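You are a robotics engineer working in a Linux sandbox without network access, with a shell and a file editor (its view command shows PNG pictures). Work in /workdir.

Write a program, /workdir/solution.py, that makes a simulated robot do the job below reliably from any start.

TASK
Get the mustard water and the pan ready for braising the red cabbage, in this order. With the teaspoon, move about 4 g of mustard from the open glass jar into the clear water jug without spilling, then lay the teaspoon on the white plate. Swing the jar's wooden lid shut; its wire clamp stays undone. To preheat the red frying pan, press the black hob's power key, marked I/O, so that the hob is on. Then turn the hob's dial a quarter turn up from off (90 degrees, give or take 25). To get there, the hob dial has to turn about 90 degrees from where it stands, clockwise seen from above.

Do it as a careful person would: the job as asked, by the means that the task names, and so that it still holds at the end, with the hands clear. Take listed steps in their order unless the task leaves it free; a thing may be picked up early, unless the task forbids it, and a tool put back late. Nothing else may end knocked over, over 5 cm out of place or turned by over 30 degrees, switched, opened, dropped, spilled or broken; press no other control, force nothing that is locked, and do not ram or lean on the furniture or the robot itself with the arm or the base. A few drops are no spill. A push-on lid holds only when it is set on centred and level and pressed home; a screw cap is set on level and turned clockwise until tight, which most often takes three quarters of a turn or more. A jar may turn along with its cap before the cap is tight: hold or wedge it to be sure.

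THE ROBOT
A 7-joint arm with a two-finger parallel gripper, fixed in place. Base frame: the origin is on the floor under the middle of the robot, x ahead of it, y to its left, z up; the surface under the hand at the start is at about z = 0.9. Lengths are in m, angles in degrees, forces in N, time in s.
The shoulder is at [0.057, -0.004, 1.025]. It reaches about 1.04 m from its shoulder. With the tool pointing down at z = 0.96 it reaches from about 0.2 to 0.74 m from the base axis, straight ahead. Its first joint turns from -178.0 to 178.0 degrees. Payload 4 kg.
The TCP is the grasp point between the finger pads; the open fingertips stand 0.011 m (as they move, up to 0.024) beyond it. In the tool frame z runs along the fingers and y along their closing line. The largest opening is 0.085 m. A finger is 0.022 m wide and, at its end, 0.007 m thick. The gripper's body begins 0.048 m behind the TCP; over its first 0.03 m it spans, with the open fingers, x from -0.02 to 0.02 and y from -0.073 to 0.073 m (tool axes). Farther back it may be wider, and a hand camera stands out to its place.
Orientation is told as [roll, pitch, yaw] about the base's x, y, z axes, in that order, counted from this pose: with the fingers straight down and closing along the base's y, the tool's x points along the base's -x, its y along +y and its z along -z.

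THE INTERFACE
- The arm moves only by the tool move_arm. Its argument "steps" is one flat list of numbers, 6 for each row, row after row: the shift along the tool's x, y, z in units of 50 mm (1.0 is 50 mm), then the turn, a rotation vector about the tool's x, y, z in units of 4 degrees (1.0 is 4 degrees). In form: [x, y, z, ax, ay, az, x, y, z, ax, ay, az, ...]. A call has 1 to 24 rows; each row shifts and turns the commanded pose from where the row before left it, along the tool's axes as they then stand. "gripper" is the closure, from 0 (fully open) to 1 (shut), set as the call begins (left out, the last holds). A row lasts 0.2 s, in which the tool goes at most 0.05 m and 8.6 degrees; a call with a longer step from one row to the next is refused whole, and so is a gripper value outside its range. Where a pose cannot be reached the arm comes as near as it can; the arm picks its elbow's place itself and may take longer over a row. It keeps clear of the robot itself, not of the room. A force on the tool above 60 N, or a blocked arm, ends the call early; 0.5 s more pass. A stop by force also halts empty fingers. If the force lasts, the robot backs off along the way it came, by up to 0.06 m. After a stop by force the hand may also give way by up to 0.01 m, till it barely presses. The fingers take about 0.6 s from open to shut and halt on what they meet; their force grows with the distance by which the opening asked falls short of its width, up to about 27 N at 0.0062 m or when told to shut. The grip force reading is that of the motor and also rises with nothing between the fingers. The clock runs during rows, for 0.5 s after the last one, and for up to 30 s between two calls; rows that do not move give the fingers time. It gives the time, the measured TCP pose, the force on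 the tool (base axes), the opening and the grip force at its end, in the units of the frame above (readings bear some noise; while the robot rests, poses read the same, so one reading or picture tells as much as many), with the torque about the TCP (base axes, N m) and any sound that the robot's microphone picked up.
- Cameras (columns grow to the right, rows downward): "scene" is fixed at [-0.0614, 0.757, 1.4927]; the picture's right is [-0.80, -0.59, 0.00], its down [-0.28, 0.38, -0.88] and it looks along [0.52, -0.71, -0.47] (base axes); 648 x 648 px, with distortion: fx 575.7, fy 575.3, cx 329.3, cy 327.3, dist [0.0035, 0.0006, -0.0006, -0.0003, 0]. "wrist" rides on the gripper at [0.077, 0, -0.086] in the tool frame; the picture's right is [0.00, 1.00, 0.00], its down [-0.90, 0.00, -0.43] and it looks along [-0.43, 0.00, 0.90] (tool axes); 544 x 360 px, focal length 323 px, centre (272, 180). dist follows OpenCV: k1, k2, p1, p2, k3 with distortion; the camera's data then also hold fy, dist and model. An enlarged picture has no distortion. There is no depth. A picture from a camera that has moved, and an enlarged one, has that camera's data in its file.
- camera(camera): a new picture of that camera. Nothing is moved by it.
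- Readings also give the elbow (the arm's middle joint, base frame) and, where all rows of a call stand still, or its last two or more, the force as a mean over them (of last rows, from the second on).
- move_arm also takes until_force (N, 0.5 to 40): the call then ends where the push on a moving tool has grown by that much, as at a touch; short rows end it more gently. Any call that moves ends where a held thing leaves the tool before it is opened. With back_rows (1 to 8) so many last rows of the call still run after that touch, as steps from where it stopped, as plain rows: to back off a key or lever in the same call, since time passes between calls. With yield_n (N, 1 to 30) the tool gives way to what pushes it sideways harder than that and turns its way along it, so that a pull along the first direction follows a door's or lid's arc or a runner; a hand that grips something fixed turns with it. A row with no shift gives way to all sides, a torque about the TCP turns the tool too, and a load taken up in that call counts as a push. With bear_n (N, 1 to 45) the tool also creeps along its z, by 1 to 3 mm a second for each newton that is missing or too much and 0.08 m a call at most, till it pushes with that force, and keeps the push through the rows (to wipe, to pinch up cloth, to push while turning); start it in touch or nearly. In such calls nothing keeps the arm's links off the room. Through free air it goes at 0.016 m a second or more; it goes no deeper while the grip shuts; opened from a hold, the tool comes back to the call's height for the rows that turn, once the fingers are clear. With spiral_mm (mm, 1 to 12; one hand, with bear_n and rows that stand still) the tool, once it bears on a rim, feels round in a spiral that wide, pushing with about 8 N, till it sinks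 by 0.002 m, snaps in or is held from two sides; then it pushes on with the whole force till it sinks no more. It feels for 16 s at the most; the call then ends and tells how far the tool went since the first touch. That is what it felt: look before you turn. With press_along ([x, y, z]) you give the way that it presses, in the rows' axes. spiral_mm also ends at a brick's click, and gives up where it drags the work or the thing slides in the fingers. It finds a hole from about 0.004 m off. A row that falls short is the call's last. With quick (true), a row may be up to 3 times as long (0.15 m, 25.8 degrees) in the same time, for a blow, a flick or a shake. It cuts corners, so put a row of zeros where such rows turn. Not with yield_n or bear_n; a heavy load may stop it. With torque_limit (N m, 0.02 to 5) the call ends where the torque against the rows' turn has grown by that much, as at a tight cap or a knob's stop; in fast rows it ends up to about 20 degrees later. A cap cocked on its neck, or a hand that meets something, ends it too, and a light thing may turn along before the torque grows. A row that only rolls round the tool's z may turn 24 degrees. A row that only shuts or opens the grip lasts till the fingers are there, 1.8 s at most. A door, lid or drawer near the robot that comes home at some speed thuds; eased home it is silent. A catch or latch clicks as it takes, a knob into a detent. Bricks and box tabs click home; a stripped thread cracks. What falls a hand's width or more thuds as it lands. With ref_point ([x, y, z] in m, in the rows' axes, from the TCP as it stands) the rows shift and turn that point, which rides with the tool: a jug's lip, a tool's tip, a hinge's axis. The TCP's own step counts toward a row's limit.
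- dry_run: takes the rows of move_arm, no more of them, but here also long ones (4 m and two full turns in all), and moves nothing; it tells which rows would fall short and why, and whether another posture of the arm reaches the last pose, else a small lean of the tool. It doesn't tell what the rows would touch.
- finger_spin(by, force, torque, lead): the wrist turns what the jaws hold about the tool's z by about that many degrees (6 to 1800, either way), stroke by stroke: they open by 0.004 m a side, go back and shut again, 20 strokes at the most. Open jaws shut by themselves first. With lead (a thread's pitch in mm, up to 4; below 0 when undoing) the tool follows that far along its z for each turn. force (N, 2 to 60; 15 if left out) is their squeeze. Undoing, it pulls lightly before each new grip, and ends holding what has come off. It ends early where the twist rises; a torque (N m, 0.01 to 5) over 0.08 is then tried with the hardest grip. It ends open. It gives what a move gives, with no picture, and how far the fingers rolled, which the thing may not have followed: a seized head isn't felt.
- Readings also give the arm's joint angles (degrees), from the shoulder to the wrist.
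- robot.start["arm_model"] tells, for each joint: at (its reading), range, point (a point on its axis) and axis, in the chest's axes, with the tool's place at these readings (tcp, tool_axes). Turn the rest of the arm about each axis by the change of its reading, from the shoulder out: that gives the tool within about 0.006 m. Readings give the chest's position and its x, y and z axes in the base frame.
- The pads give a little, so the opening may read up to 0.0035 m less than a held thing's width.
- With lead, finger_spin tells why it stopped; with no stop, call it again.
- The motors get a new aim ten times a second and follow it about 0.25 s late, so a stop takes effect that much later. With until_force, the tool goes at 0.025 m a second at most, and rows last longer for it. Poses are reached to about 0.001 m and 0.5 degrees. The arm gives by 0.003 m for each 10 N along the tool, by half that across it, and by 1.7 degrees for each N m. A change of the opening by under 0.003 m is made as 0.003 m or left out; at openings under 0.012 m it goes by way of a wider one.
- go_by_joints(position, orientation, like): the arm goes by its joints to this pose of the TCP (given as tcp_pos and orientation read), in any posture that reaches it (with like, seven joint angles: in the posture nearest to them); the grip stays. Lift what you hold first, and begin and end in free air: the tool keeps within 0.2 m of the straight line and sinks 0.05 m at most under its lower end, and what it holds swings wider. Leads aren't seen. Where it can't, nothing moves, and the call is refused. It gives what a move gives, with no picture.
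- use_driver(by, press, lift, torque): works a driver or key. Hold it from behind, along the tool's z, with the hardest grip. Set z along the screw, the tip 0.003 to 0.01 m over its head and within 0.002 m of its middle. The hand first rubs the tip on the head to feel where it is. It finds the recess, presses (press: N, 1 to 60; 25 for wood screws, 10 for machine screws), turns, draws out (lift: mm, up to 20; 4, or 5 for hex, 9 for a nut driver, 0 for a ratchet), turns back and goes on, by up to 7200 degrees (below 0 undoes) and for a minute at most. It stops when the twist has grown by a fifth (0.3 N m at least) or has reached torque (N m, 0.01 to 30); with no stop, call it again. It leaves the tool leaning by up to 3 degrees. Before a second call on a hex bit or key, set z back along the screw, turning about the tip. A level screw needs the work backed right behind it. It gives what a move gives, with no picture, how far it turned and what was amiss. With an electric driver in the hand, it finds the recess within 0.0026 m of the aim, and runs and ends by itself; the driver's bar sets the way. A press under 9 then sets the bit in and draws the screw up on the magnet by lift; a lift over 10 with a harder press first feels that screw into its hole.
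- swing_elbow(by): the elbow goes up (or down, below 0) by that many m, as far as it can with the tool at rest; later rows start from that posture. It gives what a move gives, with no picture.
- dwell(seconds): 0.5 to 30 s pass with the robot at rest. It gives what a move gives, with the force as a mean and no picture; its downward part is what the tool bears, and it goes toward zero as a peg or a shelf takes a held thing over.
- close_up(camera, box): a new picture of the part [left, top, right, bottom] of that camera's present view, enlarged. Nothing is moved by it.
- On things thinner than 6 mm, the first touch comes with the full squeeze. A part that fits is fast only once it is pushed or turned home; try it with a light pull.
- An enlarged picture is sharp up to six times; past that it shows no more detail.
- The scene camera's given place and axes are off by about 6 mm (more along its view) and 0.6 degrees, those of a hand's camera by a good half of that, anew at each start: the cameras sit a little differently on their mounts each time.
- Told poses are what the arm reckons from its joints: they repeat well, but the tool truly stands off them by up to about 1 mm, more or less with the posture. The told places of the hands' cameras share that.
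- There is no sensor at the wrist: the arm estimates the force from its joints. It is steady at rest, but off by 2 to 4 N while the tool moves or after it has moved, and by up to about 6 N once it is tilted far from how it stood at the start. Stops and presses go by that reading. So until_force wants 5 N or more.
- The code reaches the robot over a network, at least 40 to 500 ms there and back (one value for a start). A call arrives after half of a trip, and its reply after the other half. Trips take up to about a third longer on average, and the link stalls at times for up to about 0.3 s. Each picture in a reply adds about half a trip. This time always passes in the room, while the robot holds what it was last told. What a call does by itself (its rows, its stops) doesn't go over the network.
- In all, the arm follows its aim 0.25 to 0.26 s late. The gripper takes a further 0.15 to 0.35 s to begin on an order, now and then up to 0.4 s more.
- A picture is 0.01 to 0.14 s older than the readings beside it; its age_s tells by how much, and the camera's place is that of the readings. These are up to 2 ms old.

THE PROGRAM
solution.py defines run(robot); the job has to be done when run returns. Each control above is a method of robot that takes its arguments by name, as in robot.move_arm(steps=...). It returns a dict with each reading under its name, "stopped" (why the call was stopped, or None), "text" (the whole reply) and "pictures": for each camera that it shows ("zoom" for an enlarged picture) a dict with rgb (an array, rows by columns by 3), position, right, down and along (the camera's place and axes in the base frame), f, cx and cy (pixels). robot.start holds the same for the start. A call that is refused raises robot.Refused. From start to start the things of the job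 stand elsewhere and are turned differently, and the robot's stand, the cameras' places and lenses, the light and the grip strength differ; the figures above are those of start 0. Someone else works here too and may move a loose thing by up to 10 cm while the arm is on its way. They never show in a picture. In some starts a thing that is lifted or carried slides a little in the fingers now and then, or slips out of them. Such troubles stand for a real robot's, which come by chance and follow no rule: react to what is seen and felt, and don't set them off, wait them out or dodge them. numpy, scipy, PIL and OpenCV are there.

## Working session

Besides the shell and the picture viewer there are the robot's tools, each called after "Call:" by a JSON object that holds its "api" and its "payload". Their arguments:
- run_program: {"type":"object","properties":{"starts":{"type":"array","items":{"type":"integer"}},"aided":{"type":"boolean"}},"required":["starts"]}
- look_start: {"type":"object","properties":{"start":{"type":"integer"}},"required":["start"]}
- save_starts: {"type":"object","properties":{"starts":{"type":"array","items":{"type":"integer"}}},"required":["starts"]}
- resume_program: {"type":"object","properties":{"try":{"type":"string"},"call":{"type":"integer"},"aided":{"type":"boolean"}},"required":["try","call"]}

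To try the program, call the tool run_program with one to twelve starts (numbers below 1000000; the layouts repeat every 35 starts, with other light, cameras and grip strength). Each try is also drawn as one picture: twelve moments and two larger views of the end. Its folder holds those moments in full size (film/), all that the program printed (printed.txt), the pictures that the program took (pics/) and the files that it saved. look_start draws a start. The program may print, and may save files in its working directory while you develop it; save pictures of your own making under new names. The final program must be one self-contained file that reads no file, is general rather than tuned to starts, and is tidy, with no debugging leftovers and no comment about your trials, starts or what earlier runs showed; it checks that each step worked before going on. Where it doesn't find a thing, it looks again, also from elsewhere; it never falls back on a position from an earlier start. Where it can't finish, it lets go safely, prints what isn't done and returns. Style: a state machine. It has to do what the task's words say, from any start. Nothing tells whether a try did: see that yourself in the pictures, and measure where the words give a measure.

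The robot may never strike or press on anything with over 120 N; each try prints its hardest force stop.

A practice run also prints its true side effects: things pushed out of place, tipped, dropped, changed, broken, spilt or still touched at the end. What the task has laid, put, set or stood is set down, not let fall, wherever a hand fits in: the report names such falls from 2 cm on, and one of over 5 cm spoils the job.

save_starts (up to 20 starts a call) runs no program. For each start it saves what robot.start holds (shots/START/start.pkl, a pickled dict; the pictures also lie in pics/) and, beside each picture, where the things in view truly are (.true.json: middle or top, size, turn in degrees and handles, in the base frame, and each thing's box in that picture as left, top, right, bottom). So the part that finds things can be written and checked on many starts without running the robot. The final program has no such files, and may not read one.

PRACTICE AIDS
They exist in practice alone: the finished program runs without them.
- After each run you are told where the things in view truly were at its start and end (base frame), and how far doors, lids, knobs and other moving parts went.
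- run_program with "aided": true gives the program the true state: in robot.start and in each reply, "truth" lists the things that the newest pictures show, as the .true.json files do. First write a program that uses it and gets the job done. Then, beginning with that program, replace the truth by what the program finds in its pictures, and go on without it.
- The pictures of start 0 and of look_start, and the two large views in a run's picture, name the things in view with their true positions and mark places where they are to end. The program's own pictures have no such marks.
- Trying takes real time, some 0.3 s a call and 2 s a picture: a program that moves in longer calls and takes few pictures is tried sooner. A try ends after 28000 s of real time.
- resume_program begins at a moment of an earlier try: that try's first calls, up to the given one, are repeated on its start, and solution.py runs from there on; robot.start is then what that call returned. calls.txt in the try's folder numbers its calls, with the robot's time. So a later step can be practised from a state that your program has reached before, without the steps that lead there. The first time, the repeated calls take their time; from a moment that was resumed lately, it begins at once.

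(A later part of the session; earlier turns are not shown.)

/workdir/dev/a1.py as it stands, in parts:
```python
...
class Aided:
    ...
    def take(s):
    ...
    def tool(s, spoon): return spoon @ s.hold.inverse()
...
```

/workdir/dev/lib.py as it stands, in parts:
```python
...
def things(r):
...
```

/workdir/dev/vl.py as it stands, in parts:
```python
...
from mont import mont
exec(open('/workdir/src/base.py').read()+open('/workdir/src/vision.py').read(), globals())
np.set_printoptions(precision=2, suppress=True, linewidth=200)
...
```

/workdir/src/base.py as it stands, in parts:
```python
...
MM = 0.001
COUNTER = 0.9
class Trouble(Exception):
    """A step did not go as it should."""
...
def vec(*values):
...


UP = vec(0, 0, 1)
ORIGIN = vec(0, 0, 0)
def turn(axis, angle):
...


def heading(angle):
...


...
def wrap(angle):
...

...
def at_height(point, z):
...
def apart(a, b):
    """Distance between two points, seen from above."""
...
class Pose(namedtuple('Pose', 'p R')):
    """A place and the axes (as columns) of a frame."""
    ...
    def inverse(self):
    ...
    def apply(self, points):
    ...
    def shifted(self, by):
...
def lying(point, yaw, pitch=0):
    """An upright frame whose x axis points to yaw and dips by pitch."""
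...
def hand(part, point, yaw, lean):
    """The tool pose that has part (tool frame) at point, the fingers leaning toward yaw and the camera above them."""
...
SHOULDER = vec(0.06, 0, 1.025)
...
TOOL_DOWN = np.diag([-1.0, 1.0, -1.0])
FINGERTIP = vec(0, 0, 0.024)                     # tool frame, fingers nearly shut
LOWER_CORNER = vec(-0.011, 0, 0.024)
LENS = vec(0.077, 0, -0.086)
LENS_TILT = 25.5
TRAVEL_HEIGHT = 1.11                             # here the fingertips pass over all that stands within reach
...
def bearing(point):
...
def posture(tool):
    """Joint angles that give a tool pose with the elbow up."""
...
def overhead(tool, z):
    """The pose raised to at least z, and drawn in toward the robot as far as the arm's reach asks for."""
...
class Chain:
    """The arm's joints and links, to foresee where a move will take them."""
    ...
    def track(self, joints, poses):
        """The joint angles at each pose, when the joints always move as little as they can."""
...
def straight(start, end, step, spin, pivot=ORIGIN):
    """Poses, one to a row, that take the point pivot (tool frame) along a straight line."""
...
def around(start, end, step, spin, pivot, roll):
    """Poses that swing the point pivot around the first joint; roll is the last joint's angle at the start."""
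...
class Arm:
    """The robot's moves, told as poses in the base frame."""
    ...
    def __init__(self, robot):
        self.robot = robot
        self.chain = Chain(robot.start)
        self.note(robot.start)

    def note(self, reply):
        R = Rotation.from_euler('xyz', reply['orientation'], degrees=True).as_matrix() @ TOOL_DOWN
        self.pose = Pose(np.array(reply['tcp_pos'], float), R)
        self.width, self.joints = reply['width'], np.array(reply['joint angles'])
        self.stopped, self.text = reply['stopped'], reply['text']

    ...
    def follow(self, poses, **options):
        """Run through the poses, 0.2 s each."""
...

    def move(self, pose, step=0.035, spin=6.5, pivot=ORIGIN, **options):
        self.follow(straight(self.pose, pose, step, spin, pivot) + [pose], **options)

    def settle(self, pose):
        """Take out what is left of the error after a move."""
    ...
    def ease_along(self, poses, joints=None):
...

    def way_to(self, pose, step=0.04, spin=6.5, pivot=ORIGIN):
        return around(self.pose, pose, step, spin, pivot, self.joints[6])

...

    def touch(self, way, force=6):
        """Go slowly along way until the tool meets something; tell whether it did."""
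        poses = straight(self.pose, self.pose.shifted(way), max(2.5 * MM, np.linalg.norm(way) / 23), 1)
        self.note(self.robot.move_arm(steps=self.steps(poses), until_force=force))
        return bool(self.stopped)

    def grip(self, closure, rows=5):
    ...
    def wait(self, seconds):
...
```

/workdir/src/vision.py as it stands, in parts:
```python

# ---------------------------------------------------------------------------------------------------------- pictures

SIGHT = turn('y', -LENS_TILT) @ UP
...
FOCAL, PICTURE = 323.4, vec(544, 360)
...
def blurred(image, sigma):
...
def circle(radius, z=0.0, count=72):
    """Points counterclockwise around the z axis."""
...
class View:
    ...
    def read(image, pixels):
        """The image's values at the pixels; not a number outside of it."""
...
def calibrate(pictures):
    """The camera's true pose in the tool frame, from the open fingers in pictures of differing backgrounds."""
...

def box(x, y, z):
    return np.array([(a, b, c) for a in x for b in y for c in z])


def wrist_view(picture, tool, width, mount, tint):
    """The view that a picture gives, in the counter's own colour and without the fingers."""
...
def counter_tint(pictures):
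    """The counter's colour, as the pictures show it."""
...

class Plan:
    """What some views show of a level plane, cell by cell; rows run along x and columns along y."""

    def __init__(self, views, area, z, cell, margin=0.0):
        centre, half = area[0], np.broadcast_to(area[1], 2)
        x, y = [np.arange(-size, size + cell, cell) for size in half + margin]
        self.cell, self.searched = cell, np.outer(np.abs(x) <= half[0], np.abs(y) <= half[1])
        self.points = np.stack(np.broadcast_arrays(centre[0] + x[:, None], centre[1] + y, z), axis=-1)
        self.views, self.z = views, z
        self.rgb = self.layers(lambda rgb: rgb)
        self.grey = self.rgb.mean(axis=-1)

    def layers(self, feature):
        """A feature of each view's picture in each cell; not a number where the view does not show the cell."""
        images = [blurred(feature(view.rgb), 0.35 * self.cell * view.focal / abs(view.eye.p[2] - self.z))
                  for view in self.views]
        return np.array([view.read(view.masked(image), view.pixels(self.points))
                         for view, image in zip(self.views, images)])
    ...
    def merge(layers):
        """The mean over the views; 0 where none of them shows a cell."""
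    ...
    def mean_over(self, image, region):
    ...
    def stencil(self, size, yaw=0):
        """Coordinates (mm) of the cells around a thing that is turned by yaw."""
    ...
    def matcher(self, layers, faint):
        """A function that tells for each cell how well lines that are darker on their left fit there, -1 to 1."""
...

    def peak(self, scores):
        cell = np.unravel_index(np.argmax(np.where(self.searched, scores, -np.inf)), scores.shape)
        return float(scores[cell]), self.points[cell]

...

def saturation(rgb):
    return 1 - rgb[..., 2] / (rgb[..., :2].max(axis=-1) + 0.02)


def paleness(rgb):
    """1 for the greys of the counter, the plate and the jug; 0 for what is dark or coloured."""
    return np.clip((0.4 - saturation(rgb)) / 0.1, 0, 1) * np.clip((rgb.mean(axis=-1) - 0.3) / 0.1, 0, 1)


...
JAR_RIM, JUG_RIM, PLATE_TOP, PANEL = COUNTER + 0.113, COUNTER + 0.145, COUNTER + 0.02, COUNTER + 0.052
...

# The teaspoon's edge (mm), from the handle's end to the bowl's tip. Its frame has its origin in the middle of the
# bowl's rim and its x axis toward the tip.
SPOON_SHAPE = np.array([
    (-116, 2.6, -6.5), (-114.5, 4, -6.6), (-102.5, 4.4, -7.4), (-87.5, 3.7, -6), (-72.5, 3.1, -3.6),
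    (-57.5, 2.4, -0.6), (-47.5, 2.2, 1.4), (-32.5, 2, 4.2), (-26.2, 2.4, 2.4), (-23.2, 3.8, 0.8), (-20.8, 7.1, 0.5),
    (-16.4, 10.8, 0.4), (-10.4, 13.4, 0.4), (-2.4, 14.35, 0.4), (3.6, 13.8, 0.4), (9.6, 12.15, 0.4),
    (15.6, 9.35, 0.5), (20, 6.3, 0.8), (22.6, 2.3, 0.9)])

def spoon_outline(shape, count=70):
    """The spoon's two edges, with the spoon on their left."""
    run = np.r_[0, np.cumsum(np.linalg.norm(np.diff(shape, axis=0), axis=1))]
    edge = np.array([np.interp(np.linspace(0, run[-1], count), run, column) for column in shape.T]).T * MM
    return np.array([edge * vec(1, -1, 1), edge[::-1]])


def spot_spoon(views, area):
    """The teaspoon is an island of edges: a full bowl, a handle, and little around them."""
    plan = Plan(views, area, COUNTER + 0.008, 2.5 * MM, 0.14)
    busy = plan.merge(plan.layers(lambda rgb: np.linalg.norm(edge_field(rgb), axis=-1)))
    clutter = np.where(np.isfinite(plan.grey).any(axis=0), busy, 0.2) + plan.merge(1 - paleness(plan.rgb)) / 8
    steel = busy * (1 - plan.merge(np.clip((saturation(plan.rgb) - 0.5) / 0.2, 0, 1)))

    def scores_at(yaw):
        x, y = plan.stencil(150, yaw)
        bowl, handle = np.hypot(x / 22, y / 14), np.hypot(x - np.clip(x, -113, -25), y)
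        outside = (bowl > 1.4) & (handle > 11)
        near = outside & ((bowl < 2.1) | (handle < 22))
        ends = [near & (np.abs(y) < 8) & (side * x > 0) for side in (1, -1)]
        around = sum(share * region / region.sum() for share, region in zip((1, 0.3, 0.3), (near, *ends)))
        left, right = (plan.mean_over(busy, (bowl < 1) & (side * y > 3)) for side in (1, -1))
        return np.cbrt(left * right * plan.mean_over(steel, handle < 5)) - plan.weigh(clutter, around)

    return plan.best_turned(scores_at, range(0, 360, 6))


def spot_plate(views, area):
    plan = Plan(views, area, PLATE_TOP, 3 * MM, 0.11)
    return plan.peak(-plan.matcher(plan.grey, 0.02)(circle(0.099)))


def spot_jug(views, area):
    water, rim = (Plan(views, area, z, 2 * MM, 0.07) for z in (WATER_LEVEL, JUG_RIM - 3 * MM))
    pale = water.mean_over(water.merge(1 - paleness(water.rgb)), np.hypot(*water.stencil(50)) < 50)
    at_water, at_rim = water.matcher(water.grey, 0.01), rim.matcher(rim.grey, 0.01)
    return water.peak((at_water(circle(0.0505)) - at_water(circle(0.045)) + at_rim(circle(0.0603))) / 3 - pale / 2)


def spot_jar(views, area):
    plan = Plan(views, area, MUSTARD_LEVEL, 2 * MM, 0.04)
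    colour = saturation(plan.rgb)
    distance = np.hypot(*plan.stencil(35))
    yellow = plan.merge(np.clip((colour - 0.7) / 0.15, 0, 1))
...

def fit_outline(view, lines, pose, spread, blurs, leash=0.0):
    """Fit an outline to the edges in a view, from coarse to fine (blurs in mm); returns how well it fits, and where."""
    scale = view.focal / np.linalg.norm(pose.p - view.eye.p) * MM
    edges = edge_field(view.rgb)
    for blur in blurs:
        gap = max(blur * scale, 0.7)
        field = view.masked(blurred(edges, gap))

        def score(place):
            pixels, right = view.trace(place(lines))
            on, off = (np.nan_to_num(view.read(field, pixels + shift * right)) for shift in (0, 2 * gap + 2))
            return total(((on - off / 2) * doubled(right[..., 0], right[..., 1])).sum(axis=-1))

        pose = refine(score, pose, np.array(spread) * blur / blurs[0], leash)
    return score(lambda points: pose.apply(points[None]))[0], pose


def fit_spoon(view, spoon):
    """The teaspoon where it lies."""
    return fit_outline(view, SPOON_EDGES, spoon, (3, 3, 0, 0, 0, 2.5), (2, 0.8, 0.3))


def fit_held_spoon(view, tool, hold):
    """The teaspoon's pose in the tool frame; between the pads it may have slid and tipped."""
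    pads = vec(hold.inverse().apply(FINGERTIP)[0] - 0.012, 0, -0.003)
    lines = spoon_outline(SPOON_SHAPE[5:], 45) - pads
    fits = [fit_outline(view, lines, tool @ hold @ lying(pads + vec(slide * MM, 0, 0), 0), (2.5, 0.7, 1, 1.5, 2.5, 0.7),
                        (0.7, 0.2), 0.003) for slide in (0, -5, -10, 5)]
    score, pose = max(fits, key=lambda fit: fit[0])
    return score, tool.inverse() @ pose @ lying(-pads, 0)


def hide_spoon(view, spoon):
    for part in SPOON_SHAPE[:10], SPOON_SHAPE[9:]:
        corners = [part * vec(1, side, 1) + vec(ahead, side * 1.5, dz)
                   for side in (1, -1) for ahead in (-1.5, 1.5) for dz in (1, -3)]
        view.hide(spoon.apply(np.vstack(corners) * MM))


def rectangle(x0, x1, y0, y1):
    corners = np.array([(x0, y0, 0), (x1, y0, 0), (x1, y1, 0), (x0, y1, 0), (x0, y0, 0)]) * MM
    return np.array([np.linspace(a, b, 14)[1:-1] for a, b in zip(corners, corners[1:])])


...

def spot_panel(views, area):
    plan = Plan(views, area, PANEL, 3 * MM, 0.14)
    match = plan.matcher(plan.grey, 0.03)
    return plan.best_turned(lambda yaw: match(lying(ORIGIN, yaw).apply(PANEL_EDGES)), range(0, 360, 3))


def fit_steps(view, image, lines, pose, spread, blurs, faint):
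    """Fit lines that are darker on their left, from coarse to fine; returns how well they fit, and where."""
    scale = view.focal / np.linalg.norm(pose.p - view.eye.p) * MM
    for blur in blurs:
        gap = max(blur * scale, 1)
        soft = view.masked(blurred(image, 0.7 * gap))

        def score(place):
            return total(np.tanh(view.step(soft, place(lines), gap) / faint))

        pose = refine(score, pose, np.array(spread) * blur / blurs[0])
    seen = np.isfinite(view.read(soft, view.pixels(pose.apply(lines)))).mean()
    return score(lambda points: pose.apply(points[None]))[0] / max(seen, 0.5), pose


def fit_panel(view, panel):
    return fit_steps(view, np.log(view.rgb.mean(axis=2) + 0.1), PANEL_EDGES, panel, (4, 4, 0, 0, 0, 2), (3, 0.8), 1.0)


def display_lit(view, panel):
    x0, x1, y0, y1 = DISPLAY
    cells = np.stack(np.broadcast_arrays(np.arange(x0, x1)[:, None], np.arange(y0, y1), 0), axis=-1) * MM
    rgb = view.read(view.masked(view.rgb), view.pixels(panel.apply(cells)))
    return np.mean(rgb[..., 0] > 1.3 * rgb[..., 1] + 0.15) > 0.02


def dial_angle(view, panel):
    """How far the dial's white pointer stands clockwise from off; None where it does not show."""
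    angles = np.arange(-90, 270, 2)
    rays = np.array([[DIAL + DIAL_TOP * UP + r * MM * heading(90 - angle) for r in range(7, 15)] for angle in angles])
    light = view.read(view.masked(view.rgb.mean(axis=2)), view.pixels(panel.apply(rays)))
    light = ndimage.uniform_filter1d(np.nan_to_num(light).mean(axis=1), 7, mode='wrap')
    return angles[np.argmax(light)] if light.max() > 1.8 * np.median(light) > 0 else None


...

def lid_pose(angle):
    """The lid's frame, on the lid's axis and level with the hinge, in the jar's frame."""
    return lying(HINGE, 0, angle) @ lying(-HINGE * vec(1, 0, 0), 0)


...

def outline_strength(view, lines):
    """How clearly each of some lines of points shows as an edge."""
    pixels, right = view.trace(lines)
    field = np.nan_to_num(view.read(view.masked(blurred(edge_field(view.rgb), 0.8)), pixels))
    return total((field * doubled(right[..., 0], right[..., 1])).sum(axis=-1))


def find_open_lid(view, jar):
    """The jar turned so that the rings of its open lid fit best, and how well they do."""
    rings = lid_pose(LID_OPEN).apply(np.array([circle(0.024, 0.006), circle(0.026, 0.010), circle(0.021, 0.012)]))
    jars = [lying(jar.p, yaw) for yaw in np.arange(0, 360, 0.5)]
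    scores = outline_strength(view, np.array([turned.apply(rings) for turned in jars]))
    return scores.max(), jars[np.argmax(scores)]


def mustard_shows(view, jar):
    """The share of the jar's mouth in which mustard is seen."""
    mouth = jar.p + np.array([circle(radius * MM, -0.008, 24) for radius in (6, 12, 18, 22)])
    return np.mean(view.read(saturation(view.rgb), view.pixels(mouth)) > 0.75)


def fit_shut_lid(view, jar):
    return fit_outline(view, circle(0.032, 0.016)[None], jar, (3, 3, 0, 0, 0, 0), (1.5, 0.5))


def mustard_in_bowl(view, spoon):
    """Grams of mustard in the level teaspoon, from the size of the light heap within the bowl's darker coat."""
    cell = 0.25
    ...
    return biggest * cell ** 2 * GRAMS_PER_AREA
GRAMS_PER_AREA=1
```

View /workdir/view/a.png

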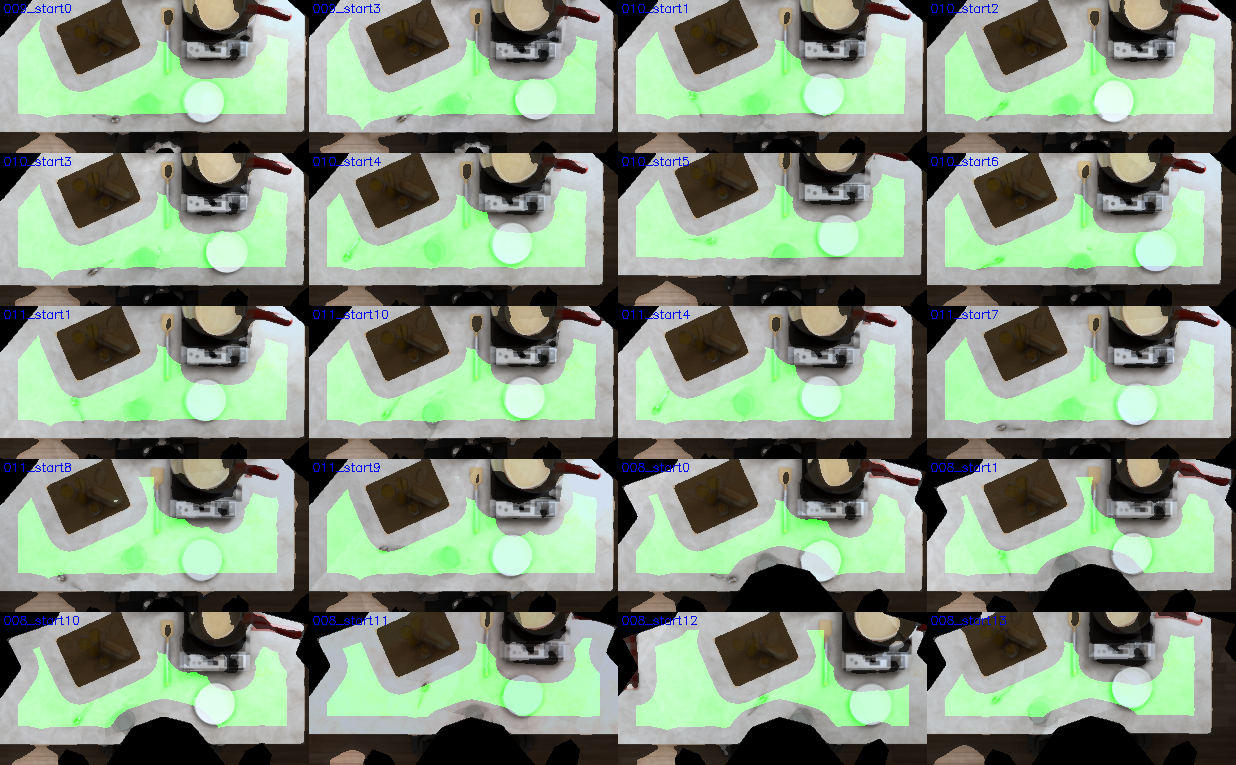

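```bash
cd /workdir && cp src/vision.py dev/vision_old.py && cp src/base.py dev/base_old.py && python - <<'E'
s=open('src/vision.py').read()
head=s[:s.index('def saturation(rgb):')]
head=head.replace('''def box(x, y, z):''','''def box(x, y, z):''')
head=head.replace('''class Plan:
    """What some views show of a level plane, cell by cell; rows run along x and columns along y."""

    def __init__(self, views, area, z, cell, margin=0.0):
        centre, half = area[0], np.broadcast_to(area[1], 2)
        x, y = [np.arange(-size, size + cell, cell) for size in half + margin]
        self.cell, self.searched = cell, np.outer(np.abs(x) <= half[0], np.abs(y) <= half[1])
        self.points = np.stack(np.broadcast_arrays(centre[0] + x[:, None], centre[1] + y, z), axis=-1)
        self.views, self.z = views, z
''','''Area = namedtuple('Area', 'centre half ruled_out', defaults=[()])


class Plan:
    """What some views show of a level plane, cell by cell; rows run along x and columns along y."""

    def __init__(self, views, area, z, cell, margin=0.0):
        half = np.broadcast_to(area.half, 2)
        x, y = [np.arange(-size, size + cell, cell) for size in half + margin]
        self.points = np.stack(np.broadcast_arrays(area.centre[0] + x[:, None], area.centre[1] + y, z), axis=-1)
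        self.searched = np.outer(np.abs(x) <= half[0], np.abs(y) <= half[1])
        for point in area.ruled_out:
            self.searched &= np.linalg.norm(self.points[..., :2] - point[:2], axis=-1) > 0.06
        self.views, self.z, self.cell = views, z, cell
''')
head=head[:head.index('    def peak(self, scores):')]+'''    def peak(self, scores, yaw=0):
        cell = np.unravel_index(np.argmax(np.where(self.searched, scores, -np.inf)), scores.shape)
        return float(scores[cell]), lying(self.points[cell], yaw)

    def best_turned(self, scores_at, yaws):
        return max((self.peak(scores_at(yaw), yaw) for yaw in yaws), key=lambda found: found[0])


'''
def fn(name):
    i=s.index('def %s('%name); j=s.find('\n\n\n',i)
    return s[i:j].rstrip()+'\n\n\n'
def bar(t): return '# '+'-'*(117-len(t))+' '+t+'\n\n'
body=head+fn('saturation')+fn('paleness')+fn('outline_strength')+fn('fit_outline')+fn('fit_steps')
body+=bar('the teaspoon')+'''# Each spot_ function searches an area in some views, and each fit_ function refines a pose in one view. They all
# return how well the thing fits, and its pose.

BOWL_HEIGHT = 9.6 * MM
SPOON_MIDDLE = vec(-0.0475, 0, 0)
GRAMS_PER_AREA = 0.0077                          # of a heap of mustard in the bowl, for each square mm that it covers

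'''+s[s.index("# The teaspoon's edge (mm)"):s.index('def spoon_outline')]+fn('spoon_outline')
body+=fn('spot_spoon')+'''def fit_spoon(view, spoon):
    """The teaspoon where it lies."""
    return fit_outline(view, spoon_outline(SPOON_SHAPE), spoon, (3, 3, 0, 0, 0, 2.5), (2, 0.8, 0.3))


def fit_held_spoon(view, tool, hold):
    """The teaspoon's pose in the tool frame; between the pads it may have slid and tipped."""
    pads = vec(hold.inverse().apply(FINGERTIP)[0] - 0.012, 0, -0.003)
    lines = spoon_outline(SPOON_SHAPE[5:], 45) - pads
    guesses = [tool @ hold @ lying(pads + vec(slide * MM, 0, 0), 0) for slide in (0, -5, -10, 5)]
    fits = [fit_outline(view, lines, guess, (2.5, 0.7, 1, 1.5, 2.5, 0.7), (0.7, 0.2), 0.003) for guess in guesses]
    score, pose = max(fits, key=lambda fit: fit[0])
    return score, tool.inverse() @ pose @ lying(-pads, 0)


'''+fn('hide_spoon')+s[s.index('def mustard_in_bowl'):s.index('GRAMS_PER_AREA=1')].rstrip()+'\n\n\n'
body=body.replace("plan = Plan(views, area, COUNTER + 0.008, 2.5 * MM, 0.14)","plan = Plan(views, area, COUNTER + BOWL_HEIGHT, 2.5 * MM, 0.14)")
body+=bar('the jar, the jug and the plate')+'''JAR_RIM, JUG_RIM, PLATE_TOP = COUNTER + 0.113, COUNTER + 0.145, COUNTER + 0.02
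HINGE = vec(0.0412, 0, -0.012)                   # in the jar's frame: origin in its mouth, x axis toward the hinge
LID_OPEN = 125


def spot_jar(views, area):
    plan = Plan(views, area, JAR_RIM - 0.008, 2 * MM, 0.04)
    colour = saturation(plan.rgb)
    yellow = plan.mean_over(plan.merge(np.clip((colour - 0.7) / 0.15, 0, 1)), np.hypot(*plan.stencil(35)) < 24)
    score, mustard = plan.peak(yellow * plan.matcher(-colour, 0.02)(circle(0.028)))
    return score, lying(at_height(mustard.p, JAR_RIM), 0)


'''+fn('fit_jar')+fn('lid_pose')+fn('find_open_lid')+fn('mustard_shows')+fn('fit_shut_lid')+'''def spot_jug(views, area):
    """The jug shows as a grey ring at the level of its water and as a faint one at its rim."""
    water, rim = (Plan(views, area, z, 2 * MM, 0.07) for z in (COUNTER + 0.038, JUG_RIM - 3 * MM))
    coloured = water.mean_over(water.merge(1 - paleness(water.rgb)), np.hypot(*water.stencil(50)) < 50)
    at_water, at_rim = water.matcher(water.grey, 0.01), rim.matcher(rim.grey, 0.01)
    rings = at_water(circle(0.0505)) - at_water(circle(0.045)) + at_rim(circle(0.0603))
    score, jug = water.peak(rings / 3 - coloured / 2)
    return score, lying(at_height(jug.p, JUG_RIM), 0)


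'''+fn('spot_plate')+'''def bare_counter(views, area):
    """Points of the counter, and how far each is from the counter's edge and from dark or coloured things."""
    plan = Plan(views, area, COUNTER, 5 * MM, 0.05)
    bare = blurred(plan.merge(paleness(plan.rgb)), 2.5) > 0.6
    room = ndimage.distance_transform_edt(np.pad(bare, 1))[1:-1, 1:-1] * plan.cell
    return plan.points[::5, ::5].reshape(-1, 3), room[::5, ::5].ravel()


'''
body+=bar('the hob').rstrip('\n')+'\n\n'+fn('rectangle')+'''# The hob's panel has its origin half way from the power key to the dial, and its x axis toward the dial.
PANEL = COUNTER + 0.052
KEY, DIAL, DIAL_TOP = vec(-0.095, 0, 0.001), vec(0.095, 0, 0), 0.023
DISPLAY = (-34, 13.75, -11, 11)
PANEL_EDGES = np.concatenate([rectangle(*DISPLAY), rectangle(-64.75, 44.25, 15, 34),
                              rectangle(62.25, 127.25, -32.5, 32.5)])


'''+fn('spot_panel')+fn('fit_panel')+fn('display_lit')+fn('dial_angle')
body=body.replace('''def rectangle(x0, x1, y0, y1):
''','''def rectangle(x0, x1, y0, y1):
    """The four sides of a rectangle that is given in mm."""
''')
open('src/vision.py','w').write(body.rstrip()+'\n')

b=open('src/base.py').read()
b=b.replace('''        self.chain = Chain(robot.start)
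        self.note(robot.start)
''','''        self.chain = Chain(robot.start)
        self.hold = None                         # the pose in the tool frame of the teaspoon, while it is held
        self.note(robot.start)

    @property
    def pivot(self):
        return ORIGIN if self.hold is None else self.hold.p
''')
b=b.replace('''    def move(self, pose, step=0.035, spin=6.5, pivot=ORIGIN, **options):
        self.follow(straight(self.pose, pose, step, spin, pivot) + [pose], **options)
''','''    def move(self, pose, step=0.035, spin=6.5, **options):
        self.follow(straight(self.pose, pose, step, spin, self.pivot) + [pose], **options)

    def lift(self, by, step=0.015):
        self.move(self.pose.shifted(by * UP), step)
''')
i=b.index('    def way_to('); j=b.index('    def touch(')
b=b[:i]+'''    def way_to(self, pose, step=0.04, spin=6.5):
        return around(self.pose, pose, step, spin, self.pivot, self.joints[6])

    def rise(self, z=TRAVEL_HEIGHT, **options):
        if self.pose.p[2] < z - 5 * MM:
            self.move(overhead(self.pose, z), **options)

    def go_by_joints(self, pose):
        """Tell whether the joints have a way to the pose, and take it."""
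        orientation = Rotation.from_matrix(pose.R @ TOOL_DOWN).as_euler('xyz', degrees=True)
        try:
            self.note(self.robot.go_by_joints(position=pose.p.tolist(), orientation=orientation.tolist(),
                                              like=posture(pose).tolist()))
        except self.robot.Refused:
            return False
        if self.stopped:
            raise Trouble('the arm did not get there: %s' % self.stopped)
        return True

    def travel(self, pose):
        """Go over the things and down to pose; by the joints where the direct way would leave the arm ill placed."""
        height = TRAVEL_HEIGHT + max(0, *(-(R @ self.pivot)[2] for R in (self.pose.R, pose.R)))
        self.rise(height)
        above = overhead(pose, height)
        poses = self.way_to(above) + straight(above, pose, 0.03, 6)
        postures = self.chain.track(self.joints, poses)
        if min(map(self.chain.ease, postures)) > -0.1 and np.abs(postures[-1] - posture(pose)).max() < 40:
            self.follow(poses + [pose])
            return
        height = TRAVEL_HEIGHT + 0.05 + np.linalg.norm(self.pivot)
        self.rise(height)
        above = overhead(pose, height)
        if not self.go_by_joints(above):
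            side = bearing(self.pose.p)
            self.go_by_joints(hand(ORIGIN, at_height(SHOULDER + 0.42 * heading(side), height + 0.05), side, 10))
            if not self.go_by_joints(above):
                self.follow(self.way_to(above))
        self.move(pose, step=0.03)

'''+b[j:]
open('src/base.py','w').write(b)
E
cat > src/job.py <<'E'


# ---------------------------------------------------------------------------------------------------- finding things

# How a thing is found: the functions that spot and fit it and the least score that each must give, the point that is
# looked at (in the thing's frame), from how far, and how much a close-up takes in.
Kind = namedtuple('Kind', 'spot spotted fit fitted middle distance size')
KINDS = {
    'teaspoon': Kind(spot_spoon, 0.28, fit_spoon, 0.26, SPOON_MIDDLE, 0.33, 0.18),
    'jar': Kind(spot_jar, 0.45, fit_jar, 0.2, ORIGIN, 0.25, 0.16),
    'jug': Kind(spot_jug, 0.31, None, None, ORIGIN, 0.38, None),
    'plate': Kind(spot_plate, 0.52, None, None, ORIGIN, 0.33, None),
    'hob': Kind(spot_panel, 0.55, fit_panel, 0.35, ORIGIN, 0.28, None),
}
WORKTOP = Area(vec(0.47, 0.05), vec(0.33, 0.72))
NEARBY = 0.13

# Two rounds of looks over the worktop: the camera's distance from the shoulder, its height, its bearings and leans.
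ROUNDS = [(0.42, 1.45, [(50, 42), (5, 42), (-40, 42), (-40, 24), (5, 24), (50, 24)]),
          (0.47, 1.38, [(65, 18), (30, 18), (-10, 18), (-50, 18), (-50, 42), (-15, 42), (25, 42), (60, 42)])]


class Scene:
    """Where the things are, as last seen with the wrist camera."""

    def __init__(self, arm):
        self.arm = arm
        self.mount = self.tint = self.counter = None
        self.places, self.unsure = {}, set(KINDS)

    def shot(self, point=None, size=None):
        """A picture, or a close-up that takes in size around point, with the tool's pose and opening."""
        arm = self.arm
        if size is None:
            return arm.robot.camera(camera='wrist')['pictures']['wrist'], arm.pose, arm.width
        seen = (arm.pose @ self.mount).inverse().apply(point)
        half = PICTURE / PICTURE[1] * np.clip(size / 2 * FOCAL / seen[2], 30, PICTURE[1] / 2)
        centre = np.clip(PICTURE / 2 + FOCAL * seen[:2] / seen[2], half, PICTURE - half)
        corners = np.r_[centre - half, centre + half].round().astype(int).tolist()
        return arm.robot.close_up(camera='wrist', box=corners)['pictures']['zoom'], arm.pose, arm.width

    def past_spoon(self, picture, tool, width):
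        view = wrist_view(picture, tool, width, self.mount, self.tint)
        if self.arm.hold is not None:
            hide_spoon(view, tool @ self.arm.hold)
        return view

    def look(self, point=None, size=None):
        return self.past_spoon(*self.shot(point, size))

    def look_in_hand(self):
        middle = (self.arm.pose @ self.arm.hold).apply(vec(-0.012, 0, 0))
        return wrist_view(*self.shot(middle, 0.08), self.mount, self.tint)

    def survey(self, radius, z, looks):
        """Views of the whole worktop; the first of them also tell how the camera sits and what colours it gives."""
        shots = []
        for side, lean in looks:
            self.arm.travel(hand(LENS, at_height(SHOULDER + radius * heading(side), z), side, lean))
            shots.append(self.shot())
        if self.mount is None:
            pictures = [picture['rgb'] for picture, _, _ in shots]
            self.mount, self.tint = calibrate(pictures), counter_tint(pictures)
        views = [self.past_spoon(*shot) for shot in shots]
        self.counter = bare_counter(views, WORKTOP)
        return views

    def hover(self, point, distance):
        """Bring the camera over a point, as nearly straight above it as the arm's reach allows."""
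        focus = LENS + distance * SIGHT
        if self.arm.hold is not None:
            focus = focus + 0.08 * SIGHT + vec(0, 0.09, 0)
        poses = [hand(focus, point, bearing(point), lean) for lean in np.arange(LENS_TILT - 20, 60, 2)]
        self.arm.travel(max(poses, key=lambda pose: min(self.arm.ease(pose), 0.5)
                            - 0.1 * np.linalg.norm(pose.R @ SIGHT + UP)))

    def examine(self, name, place):
        """The pose of a thing that is at or near the place, as seen from above; None if it is not there."""
        kind = KINDS[name]
        for _ in range(3):
            point = place.apply(kind.middle)
            self.hover(point, kind.distance)
            view = self.look()
            score, place = kind.spot([view], Area(point, NEARBY + np.linalg.norm(kind.middle)))
            if score < kind.spotted:
                return None
            if apart(place.apply(kind.middle), point) < 0.04:
                break
        if kind.fit:
            score, place = kind.fit(self.look(place.apply(kind.middle), kind.size) if kind.size else view, place)
            if score < kind.fitted:
                return None
        if name == 'jar':
            score, place = find_open_lid(view, place)
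            if score < 0.25:
                return None
        return place

    def guesses(self, name):
        """Places to look for a thing: where it was, then what looks most like it anywhere on the worktop."""
        if name in self.places:
            yield self.places[name]
        for looks in ROUNDS:
            views, ruled_out = self.survey(*looks), []
            for _ in range(2):
                score, place = KINDS[name].spot(views, WORKTOP._replace(ruled_out=ruled_out))
                if score > 0.7 * KINDS[name].spotted:
                    yield place
                ruled_out.append(place.p)

    def locate(self, name):
        for guess in self.guesses(name):
            place = self.examine(name, guess)
            if place is not None:
                self.places[name] = place
                self.unsure.discard(name)
                return place
        raise Trouble('the %s is nowhere to be seen' % name)

    def recall(self, name):
        return self.locate(name) if name in self.unsure else self.places[name]

    def confirm(self, name):
        """A thing's pose as seen from where the hand is now, right before it is touched."""
        kind, place = KINDS[name], self.places[name]
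        view = self.look(place.apply(kind.middle), kind.size)
        if kind.fit:
            (score, place), least = kind.fit(view, place), kind.fitted
        else:
            (score, place), least = kind.spot([view], Area(place.p, NEARBY)), kind.spotted
        if score < least:
            self.unsure.add(name)
            raise Trouble('the %s is not where it was' % name)
        self.places[name] = place
        self.unsure.discard(name)
        return place

    def obstacles(self):
        """The tops and radii of the jug with its handle, the jar with its lid, and the hob with the pan."""
        jug, jar, hob = (self.places[name] for name in ('jug', 'jar', 'hob'))
        return [(jug.p, 0.11), (jar.p + 0.057 * UP, 0.1), (hob.apply(vec(0, 0.15, 0.088)), 0.2)]

    def free_spots(self, start):
        """Points of the counter to which the teaspoon can be carried low from start, and the room around each."""
        points, room = self.counter
        for name, radius in ('jug', 0.11), ('plate', 0.1):
            centre = at_height(self.places[name].p, COUNTER)
            ways = np.linspace(at_height(start, COUNTER), points, 12)
            passing = np.linalg.norm(ways - centre, axis=-1) - radius
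            room = np.where(passing.min(axis=0) > min(apart(start, centre) - radius, 0.08) - 5 * MM,
                            np.minimum(room, passing[-1]), 0)
        return [(point, free) for point, free in zip(points, room) if free > 0.07 and apart(point, start) < 0.3]


# ----------------------------------------------------------------------------------------------------------- the job

GRIP_AT, GRIP_LEAN = vec(-0.0625, 0, MM - BOWL_HEIGHT), 60      # for the fingers' lower corner, in the spoon's frame
BALANCE = vec(-0.0525, 0, 2 * MM - BOWL_HEIGHT)
AJAR = 0.7                                       # the closure at which the fingers just clear the spoon's handle
GRAMS, GRAMS_OFF = 4.0, 0.8

# The bowl's way through the jar's narrow mouth: mm ahead of the jar's axis, mm over its rim, and the least pitch.
OVER_JAR, DIPPED = (0, 35, 38), (4.5, -22, 43)
WAY_OUT = [(4.5, -20, 41), (3, -18, 38), (2, -15, 35), (1.5, -12, 30), (1, -9, 25), (0.5, -6, 20), (0, -3, 15),
           (0, 2, 11), (0, 7, 6)]
# Its way into the jug: mm over the rim, and pitch.
WAY_DOWN = [(35, 0), (12, 20), (-10, 75)]


def spoon_grip(spoon):
    return hand(LOWER_CORNER, spoon.apply(GRIP_AT), spoon.yaw, GRIP_LEAN)


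class Job:
    """The state machine: each state is a method that does one step, checks it and returns the next state."""

    PATIENCE = 6                                 # so often a state may be entered

    def __init__(self, robot):
        self.arm = Arm(robot)
        self.scene = Scene(self.arm)
        self.troubles = (Trouble, robot.Refused)
        self.visits = Counter()
        self.drain = 17                          # the pitch at which the bowl leaves the mustard: steeper holds less
        self.todo = {'mustard': 'the mustard is not in the jug', 'teaspoon': 'the teaspoon is not on the plate',
                     'lid': 'the jar is not shut', 'key': 'the hob is not on', 'dial': 'the dial is not turned up'}

    def run(self):
        state = self.look_around
        while state is not None:
            self.visits[state] += 1
            if self.visits[state] > self.PATIENCE:
                self.give_up()
                break
            try:
                state = state()
            except self.troubles as trouble:
                print('%s: %s' % (state.__name__, trouble))
                state = self.recover(state)
        print('Not done: %s.' % '; '.join(self.todo.values()) if self.todo else 'All done.')

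    def recover(self, state):
        """Back out of whatever the hand was at, and tell where to go on."""
        arm = self.arm
        if arm.hold is not None and not self.grips_spoon():
            self.scene.places['teaspoon'] = lying(at_height((arm.pose @ arm.hold).p, COUNTER), (arm.pose @ arm.hold).yaw)
            arm.hold, state = None, self.take_spoon
        try:
            if arm.hold is None:
                arm.grip(max(0.0, 0.8 - arm.width / 0.085))
                arm.rise()
                arm.grip(0.0)
            elif arm.pose.p[2] < TRAVEL_HEIGHT:
                arm.lift(0.04, step=0.008)
                arm.wait(2)
        except self.troubles as trouble:
            print('recover: %s' % trouble)
        return state

    def give_up(self):
        """Set the teaspoon down if it is held, and take the hand out of the way."""
        for way_out in self.lay_spoon, self.put_spoon_back:
            if self.arm.hold is not None:
                try:
                    way_out()
                except self.troubles as trouble:
                    print('%s: %s' % (way_out.__name__, trouble))
        self.recover(None)

    # -- handling the teaspoon

    def grips_spoon(self):
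        return 0.004 < self.arm.width < 0.012

    def holding(self, spoon):
        """The tool pose that has the held teaspoon at the given pose."""
        return spoon @ self.arm.hold.inverse()

    def check_hold(self):
        """See how the teaspoon sits in the fingers now; returns the view."""
        arm = self.arm
        if not self.grips_spoon():
            raise Trouble('the teaspoon is not in the fingers')
        view = self.scene.look_in_hand()
        score, hold = fit_held_spoon(view, arm.pose, arm.hold)
        if score < 0.22:
            raise Trouble('the teaspoon does not show in the fingers')
        arm.hold = hold
        return view

    def mustard_held(self):
        view = self.check_hold()
        return mustard_in_bowl(view, self.arm.pose @ self.arm.hold)

    def pinch(self, grip):
        """Feel for the counter with the fingertips on both sides of the handle, and close them just above it."""
        arm = self.arm
        arm.move(grip.shifted(7 * MM * UP), step=0.015, gripper=AJAR)
        arm.touch(-0.015 * UP)
        if abs(arm.pose.p[2] - grip.p[2]) > 6 * MM:
            raise Trouble('the fingertips did not meet the counter')
        arm.lift(2 * MM)
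        arm.grip(1.0)
        if not self.grips_spoon():
            raise Trouble('the fingers missed the teaspoon')

    def let_go(self):
        self.arm.grip(AJAR)
        self.arm.hold = None
        self.arm.lift(0.03)
        self.arm.rise(gripper=0.0)

    def set_down(self, spoon):
        """Lower the held teaspoon till it rests at about the given pose, and let go."""
        arm = self.arm
        arm.move(self.holding(spoon.shifted(0.012 * UP)), step=0.01)
        if not arm.touch(-0.024 * UP, 5) or not self.grips_spoon():
            raise Trouble('the teaspoon was not set down')
        arm.lift(MM)
        self.scene.places['teaspoon'] = lying(at_height((arm.pose @ arm.hold).p, spoon.p[2]), spoon.yaw)
        self.let_go()

    # -- plans

    def plan_turn(self, spoon):
        """A grip from above and the tool's pose at the end, to lay the teaspoon so that it is easy to take."""
        arm, obstacles, balance = self.arm, self.scene.obstacles(), spoon.apply(BALANCE)
        spots = sorted(self.scene.free_spots(balance), key=lambda spot: apart(spot[0], balance) - 2 * min(spot[1], 0.1))
        if not spots:
            raise Trouble('there is no free spot for the teaspoon')

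        def worth(goal, room):
            return (min(arm.ease(spoon_grip(goal), obstacles), 0.8) + 10 * min(room, 0.1)
                    - 2 * apart(goal.apply(BALANCE), balance) - abs(wrap(goal.yaw - spoon.yaw)) / 1000)

        goals = [(lying(at_height(point, spoon.p[2]), yaw) @ lying(-BALANCE * vec(1, 0, 0), 0), room)
                 for point, room in spots[:120:2] for yaw in bearing(point) + np.arange(-90, 91, 15)]
        goal, _ = max(goals, key=lambda option: worth(*option))
        options = []
        for lean in 0, 8, 16:
            outward = turn('z', bearing(balance)) @ turn('y', -lean) @ turn('z', -bearing(balance))
            for yaw in spoon.yaw, spoon.yaw + 180:
                R = outward @ hand(ORIGIN, ORIGIN, yaw, 0).R
                pick = Pose(balance - R @ FINGERTIP, R)
                put = goal @ spoon.inverse() @ pick
                ease = min(arm.ease(pick, obstacles), arm.ease(put, obstacles), 0.3)
                options.append((ease - lean / 100 - abs(posture(pick)[6] - posture(put)[6]) / 2000, pick, put))
        score, pick, put = max(options, key=lambda option: option[0])
        if score < -0.6:
            raise Trouble('the teaspoon lies where the hand cannot get at it')
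        return pick, put

    def in_jar(self, jar, yaw, ahead, over, pitch):
        return self.holding(lying(jar.p + (ahead * heading(yaw) + over * UP) * MM, yaw, pitch))

    def way_out_of_jar(self, jar, yaw):
        draining = [(ahead, over, max(pitch, self.drain)) for ahead, over, pitch in WAY_OUT]
        levelling = [(0, over, share * self.drain) for over, share in ((12, 0.7), (17, 0.35), (22, 0), (29, 0), (35, 0))]
        return [self.in_jar(jar, yaw, *station) for station in draining + levelling + levelling[-1:]]

    def way_to_jug(self, start, yaw, height=0.045):
        over = self.holding(lying(self.scene.places['jug'].p + height * UP, yaw))
        high = Pose(at_height(start.p, max(start.p[2], over.p[2])), start.R)
        return straight(start, high, 0.01, 5) + around(high, over, 0.018, 3.5, self.arm.pivot, 0) + [over]

    def way_into_jug(self, start, yaw):
        poses = [start]
        for over, pitch in WAY_DOWN:
            station = self.holding(lying(self.scene.places['jug'].p + over * MM * UP, yaw, pitch))
            poses += straight(poses[-1], station, 0.014, 5, self.arm.pivot)
        return poses[1:]

    def plan_pour(self, start, joints, sides=(1, -1)):
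        """How much at ease the arm is from start till the teaspoon is tipped into the jug, and the yaw for that."""
        options = []
        for aside in (side * angle for side in sides for angle in (40, 55, 70, 85, 100)):
            yaw = bearing(self.scene.places['jug'].p) + aside
            way = self.way_to_jug(start, yaw)
            ease = self.arm.ease_along(way[::2] + self.way_into_jug(way[-1], yaw), joints)
            options.append((min(ease, 0.8) - abs(abs(aside) - 70) / 500, yaw))
        return max(options)

    def plan_scoop(self, jar):
        """The teaspoon's yaw in the jar: across the line from hinge to clamp, and with a good way on to the jug."""
        chain, options = self.arm.chain, []
        for aside in 20, 30, 10, -20, -30, 45, -45, 60, -60:
            yaw = bearing(jar.p) + aside
            if 45 < abs(wrap(yaw - jar.yaw)) < 135:
                way = [self.in_jar(jar, yaw, *station) for station in (OVER_JAR, DIPPED)] + self.way_out_of_jar(jar, yaw)
                postures = chain.track(posture(way[0]), way)
                ease = min(chain.ease(joints, self.scene.obstacles()[:1]) for joints in postures)
                options.append((min(ease, self.plan_pour(way[-1], postures[-1], [np.sign(aside)])[0]), yaw))
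                if options[-1][0] > 0.6:
                    break
        return max(options)[1]

    # -- states

    def look_around(self):
        scene = self.scene
        self.arm.grip(0.0, rows=1)
        views = scene.survey(*ROUNDS[0])
        for name, kind in KINDS.items():
            score, place = kind.spot(views, WORKTOP)
            if score > 0.7 * kind.spotted:
                scene.places[name] = place
            elif name not in scene.places:
                scene.locate(name)
        scene.locate('jug')
        scene.locate('jar')
        return self.take_spoon

    def take_spoon(self):
        arm, scene = self.arm, self.scene
        spoon = scene.locate('teaspoon')
        if 'mustard' not in self.todo and apart(spoon.apply(SPOON_MIDDLE), scene.places['plate'].p) < 0.05:
            return self.check_plate
        if arm.ease(spoon_grip(spoon), scene.obstacles()) < 0.3:
            return self.turn_spoon
        arm.travel(spoon_grip(spoon).shifted(0.04 * UP))
        spoon = scene.confirm('teaspoon')
        self.pinch(spoon_grip(spoon))
        arm.hold = arm.pose.inverse() @ spoon
        arm.lift(0.04)
        self.check_hold()
        return self.scoop if 'mustard' in self.todo else self.lay_spoon

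    def turn_spoon(self):
        """The teaspoon lies badly for scooping: pick it up from above and lay it down with its bowl ahead."""
        arm, scene = self.arm, self.scene
        spoon = scene.recall('teaspoon')
        pick, put = self.plan_turn(spoon)
        arm.travel(pick.shifted(0.035 * UP))
        seen = scene.confirm('teaspoon')
        self.pinch(seen @ spoon.inverse() @ pick)
        arm.hold = arm.pose.inverse() @ seen
        goal = put @ pick.inverse() @ spoon
        arm.lift(0.015, step=0.01)
        arm.move(Pose(at_height(put.p, arm.pose.p[2]), arm.pose.R), step=0.02)
        arm.follow(around(arm.pose, self.holding(goal).shifted(0.015 * UP), 0.02, 6.5, ORIGIN, arm.joints[6]))
        self.set_down(goal)
        return self.take_spoon

    def put_spoon_back(self):
        """Lay the teaspoon where it was taken from, to grip it anew."""
        spoon = self.scene.places['teaspoon']
        self.arm.travel(self.holding(spoon.shifted(0.04 * UP)))
        self.set_down(spoon)
        return self.take_spoon

    def scoop(self):
        arm, scene = self.arm, self.scene
        jar = scene.recall('jar')
        yaw = self.plan_scoop(jar)
        arm.travel(self.in_jar(jar, yaw, *OVER_JAR).shifted(0.05 * UP))
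        self.check_hold()
        if arm.hold.inverse().apply(LOWER_CORNER)[0] > -0.049:
            return self.put_spoon_back
        jar = scene.confirm('jar')
        for _ in range(3):
            arm.move(self.in_jar(jar, yaw, *OVER_JAR), step=0.015)
            self.check_hold()
            jar = scene.confirm('jar')
            arm.settle(self.in_jar(jar, yaw, *OVER_JAR))
            arm.move(self.in_jar(jar, yaw, *DIPPED), step=0.006)
            arm.wait(2.5)
            arm.follow(self.way_out_of_jar(jar, yaw))
            arm.wait(1)
            grams = self.mustard_held()
            if abs(grams - GRAMS) < GRAMS_OFF:
                return self.carry
            self.drain = np.clip(self.drain + 5 * (grams - GRAMS), 6, 30)
        raise Trouble('the teaspoon holds %.1f g of mustard' % grams)

    def carry(self):
        """Bring the level teaspoon over the middle of the jug; from higher up, more of the counter is in view."""
        arm, scene = self.arm, self.scene
        _, yaw = self.plan_pour(arm.pose, arm.joints)
        height = 0.045 + 0.03 * self.visits[self.carry] * ('jug' in scene.unsure)
        arm.follow(self.way_to_jug(arm.pose, yaw, height))
        self.check_hold()
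        jug = scene.confirm('jug')
        bowl = (arm.pose @ arm.hold).p
        return self.pour if apart(bowl, jug.p) < 0.012 and bowl[2] < JUG_RIM + 0.06 else self.carry

    def pour(self):
        arm, jug = self.arm, self.scene.places['jug']
        yaw = (arm.pose @ arm.hold).yaw
        arm.follow(self.way_into_jug(arm.pose, yaw))
        for _ in range(3):
            arm.wait(3)
            if self.mustard_held() < 1:
                del self.todo['mustard']
                arm.move(self.holding(lying(jug.p + 0.065 * UP, yaw, 40)), step=0.015)
                return self.lay_spoon
        raise Trouble('the mustard does not leave the teaspoon')

    def lay_spoon(self):
        arm, scene = self.arm, self.scene

        def on(plate, yaw):
            return lying(at_height(plate.p, COUNTER + 0.016), yaw) @ lying(-SPOON_MIDDLE, 0)

        plate = scene.places['plate'] if self.visits[self.lay_spoon] <= 1 else scene.recall('plate')
        yaw = max(range(-180, 180, 10), key=lambda yaw: arm.ease(self.holding(on(plate, yaw)), scene.obstacles())
                  - abs(wrap(yaw - bearing(plate.p))) / 1000)
        arm.travel(self.holding(lying(at_height(plate.p, TRAVEL_HEIGHT), yaw, 35)))
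        self.check_hold()
        for height in 0.045, 0.0:
            seen = scene.confirm('plate')
            if apart(seen.p, plate.p) > 0.02:
                raise Trouble('the plate has been moved')
            plate = seen
            if height:
                arm.move(self.holding(on(plate, yaw).shifted(height * UP)), step=0.02)
                self.check_hold()
        self.set_down(on(plate, yaw))
        return self.check_plate

    def check_plate(self):
        plate = self.scene.locate('plate')
        try:
            spoon = self.scene.confirm('teaspoon')
        except Trouble:
            spoon = self.scene.locate('teaspoon')
        if apart(spoon.apply(SPOON_MIDDLE), plate.p) > 0.05:
            return self.take_spoon
        del self.todo['teaspoon']
        return self.shut_lid

    def shut_lid(self):
        """Push the lid from behind with the shut fingers, along its arc, till it drops onto the jar."""
        arm, scene = self.arm, self.scene

        def behind(jar, side, angle):
            point = (jar @ lid_pose(angle)).apply(HINGE * vec(1, 0, 0) + vec(-0.05, 0, 0.038))
            return hand(vec(0, 0, 0.018), point, jar.yaw + 115 * side, 45)

        jar = scene.locate('jar')
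        side = max((1, -1), key=lambda side: min(arm.ease(behind(jar, side, angle)) for angle in (150, 25)))
        outside = behind(jar, side, 150).shifted(0.04 * jar.R[:, 0])
        arm.travel(Pose(at_height(outside.p, TRAVEL_HEIGHT), outside.R))
        jar = scene.confirm('jar')
        arm.move(behind(jar, side, 150).shifted(0.04 * jar.R[:, 0]), step=0.02, gripper=1.0)
        arm.move(behind(jar, side, 150), step=0.01)
        arm.follow([behind(jar, side, angle) for angle in range(145, 20, -6)])
        arm.rise(gripper=0.0)
        return self.check_lid

    def check_lid(self):
        jar = self.scene.places['jar']
        self.scene.hover(jar.p, KINDS['jar'].distance)
        view = self.scene.look(jar.p, KINDS['jar'].size)
        score, jar = fit_shut_lid(view, jar)
        if score < 0.4 or mustard_shows(view, jar) > 0.3:
            return self.shut_lid
        del self.todo['lid']
        return self.check_hob

    def check_hob(self):
        """Read the display and the dial, and go on with what is missing."""
        scene = self.scene
        panel = scene.locate('hob')
        if not display_lit(scene.look(panel.p, 0.08), panel):
            return self.press_key
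        self.todo.pop('key', None)
        self.dial = dial_angle(scene.look(panel.apply(DIAL), 0.08), panel)
        if self.dial is None:
            raise Trouble("the dial's pointer does not show")
        if abs(self.dial - 90) > 15:
            return self.turn_dial
        del self.todo['dial']
        return None

    def press_key(self):
        arm, scene = self.arm, self.scene

        def on_key(panel, lean):
            return hand(LOWER_CORNER if lean else FINGERTIP, panel.apply(KEY), bearing(panel.apply(KEY)), lean)

        panel = scene.places['hob']
        lean = max((0, 10, 20, 30), key=lambda lean: min(arm.ease(on_key(panel, lean).shifted(0.03 * UP)), 0.3))
        arm.travel(on_key(panel, lean).shifted(0.06 * UP))
        press = on_key(scene.confirm('hob'), lean)
        arm.move(press.shifted(0.012 * UP), step=0.015, gripper=1.0)
        arm.touch(-0.02 * UP)
        arm.lift(0.03, step=0.03)
        arm.rise(gripper=0.0)
        return self.check_hob

    def turn_dial(self):
        arm, scene = self.arm, self.scene
        by = 90 - (self.dial if abs(self.dial) > 12 else 0)

        def on_dial(panel, lean, share):
            point = panel.apply(DIAL) + 0.018 * UP
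            return hand(vec(0, 0, 0.012), point, bearing(point) + by * (0.5 - share), lean)

        panel = scene.places['hob']
        lean = max(range(10, 45, 5), key=lambda lean: min(0.4, *(arm.ease(on_dial(panel, lean, end)) for end in (0, 1))))
        arm.travel(on_dial(panel, lean, 0).shifted(0.04 * UP))
        panel = scene.confirm('hob')
        arm.grip(0.35, rows=1)
        arm.move(on_dial(panel, lean, 0), step=0.012)
        arm.grip(1.0)
        if arm.width < 0.02:
            raise Trouble('the fingers missed the dial')
        arm.follow([on_dial(panel, lean, share) for share in [*np.linspace(0, 1, 16)[1:], 1]])
        arm.grip(0.35)
        arm.lift(0.04)
        arm.rise(gripper=0.0)
        return self.check_hob


def run(robot):
    Job(robot).run()
E
grep -h "dial width" runs/011*/log.txt; grep -h "plate touch" runs/0*/log.txt; grep -h "^touch" runs/01*/log.txt | head -30; awk 'length>120{print FILENAME": "FNR}' src/*.py
```

```text
dial width 0.0336
dial width 0.0336
dial width 0.0336
dial width 0.0334
plate touch [ 0.3677 -0.1548  0.9161]
plate touch [ 0.4034 -0.1641  0.9194]
plate touch [ 0.4165 -0.2108  0.9203]
plate touch [ 0.331  -0.2615  0.9156]
plate touch [ 0.3877 -0.1474  0.9175]
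touch 0.00029999999999996696
touch 0.0005999999999999339
touch [ 0.0003  0.0003 -0.0005]
touch 9.999999999998899e-05
touch [ 0.001  -0.0005 -0.001 ]
touch -0.000500000000000056
touch [-0.0005  0.001  -0.0014]
touch -0.000500000000000056
touch [ 0.0003 -0.0006 -0.001 ]
touch 9.999999999998899e-05
touch [-0.0003  0.0003 -0.0008]
touch -9.999999999998899e-05
touch [ 0.0003 -0.0006 -0.001 ]
touch -0.00040000000000006697
touch [-0.0004 -0.     -0.0025]
touch -0.000200000000000089
touch [-0.0004  0.0004 -0.0008]
touch -0.000200000000000089
touch [-0.     -0.0003 -0.0015]
touch 0.00019999999999997797
touch 0.00019999999999997797
touch [-0.0003  0.0002 -0.0023]
src/job.py: 206
src/job.py: 318
src/job.py: 349
src/job.py: 560
```

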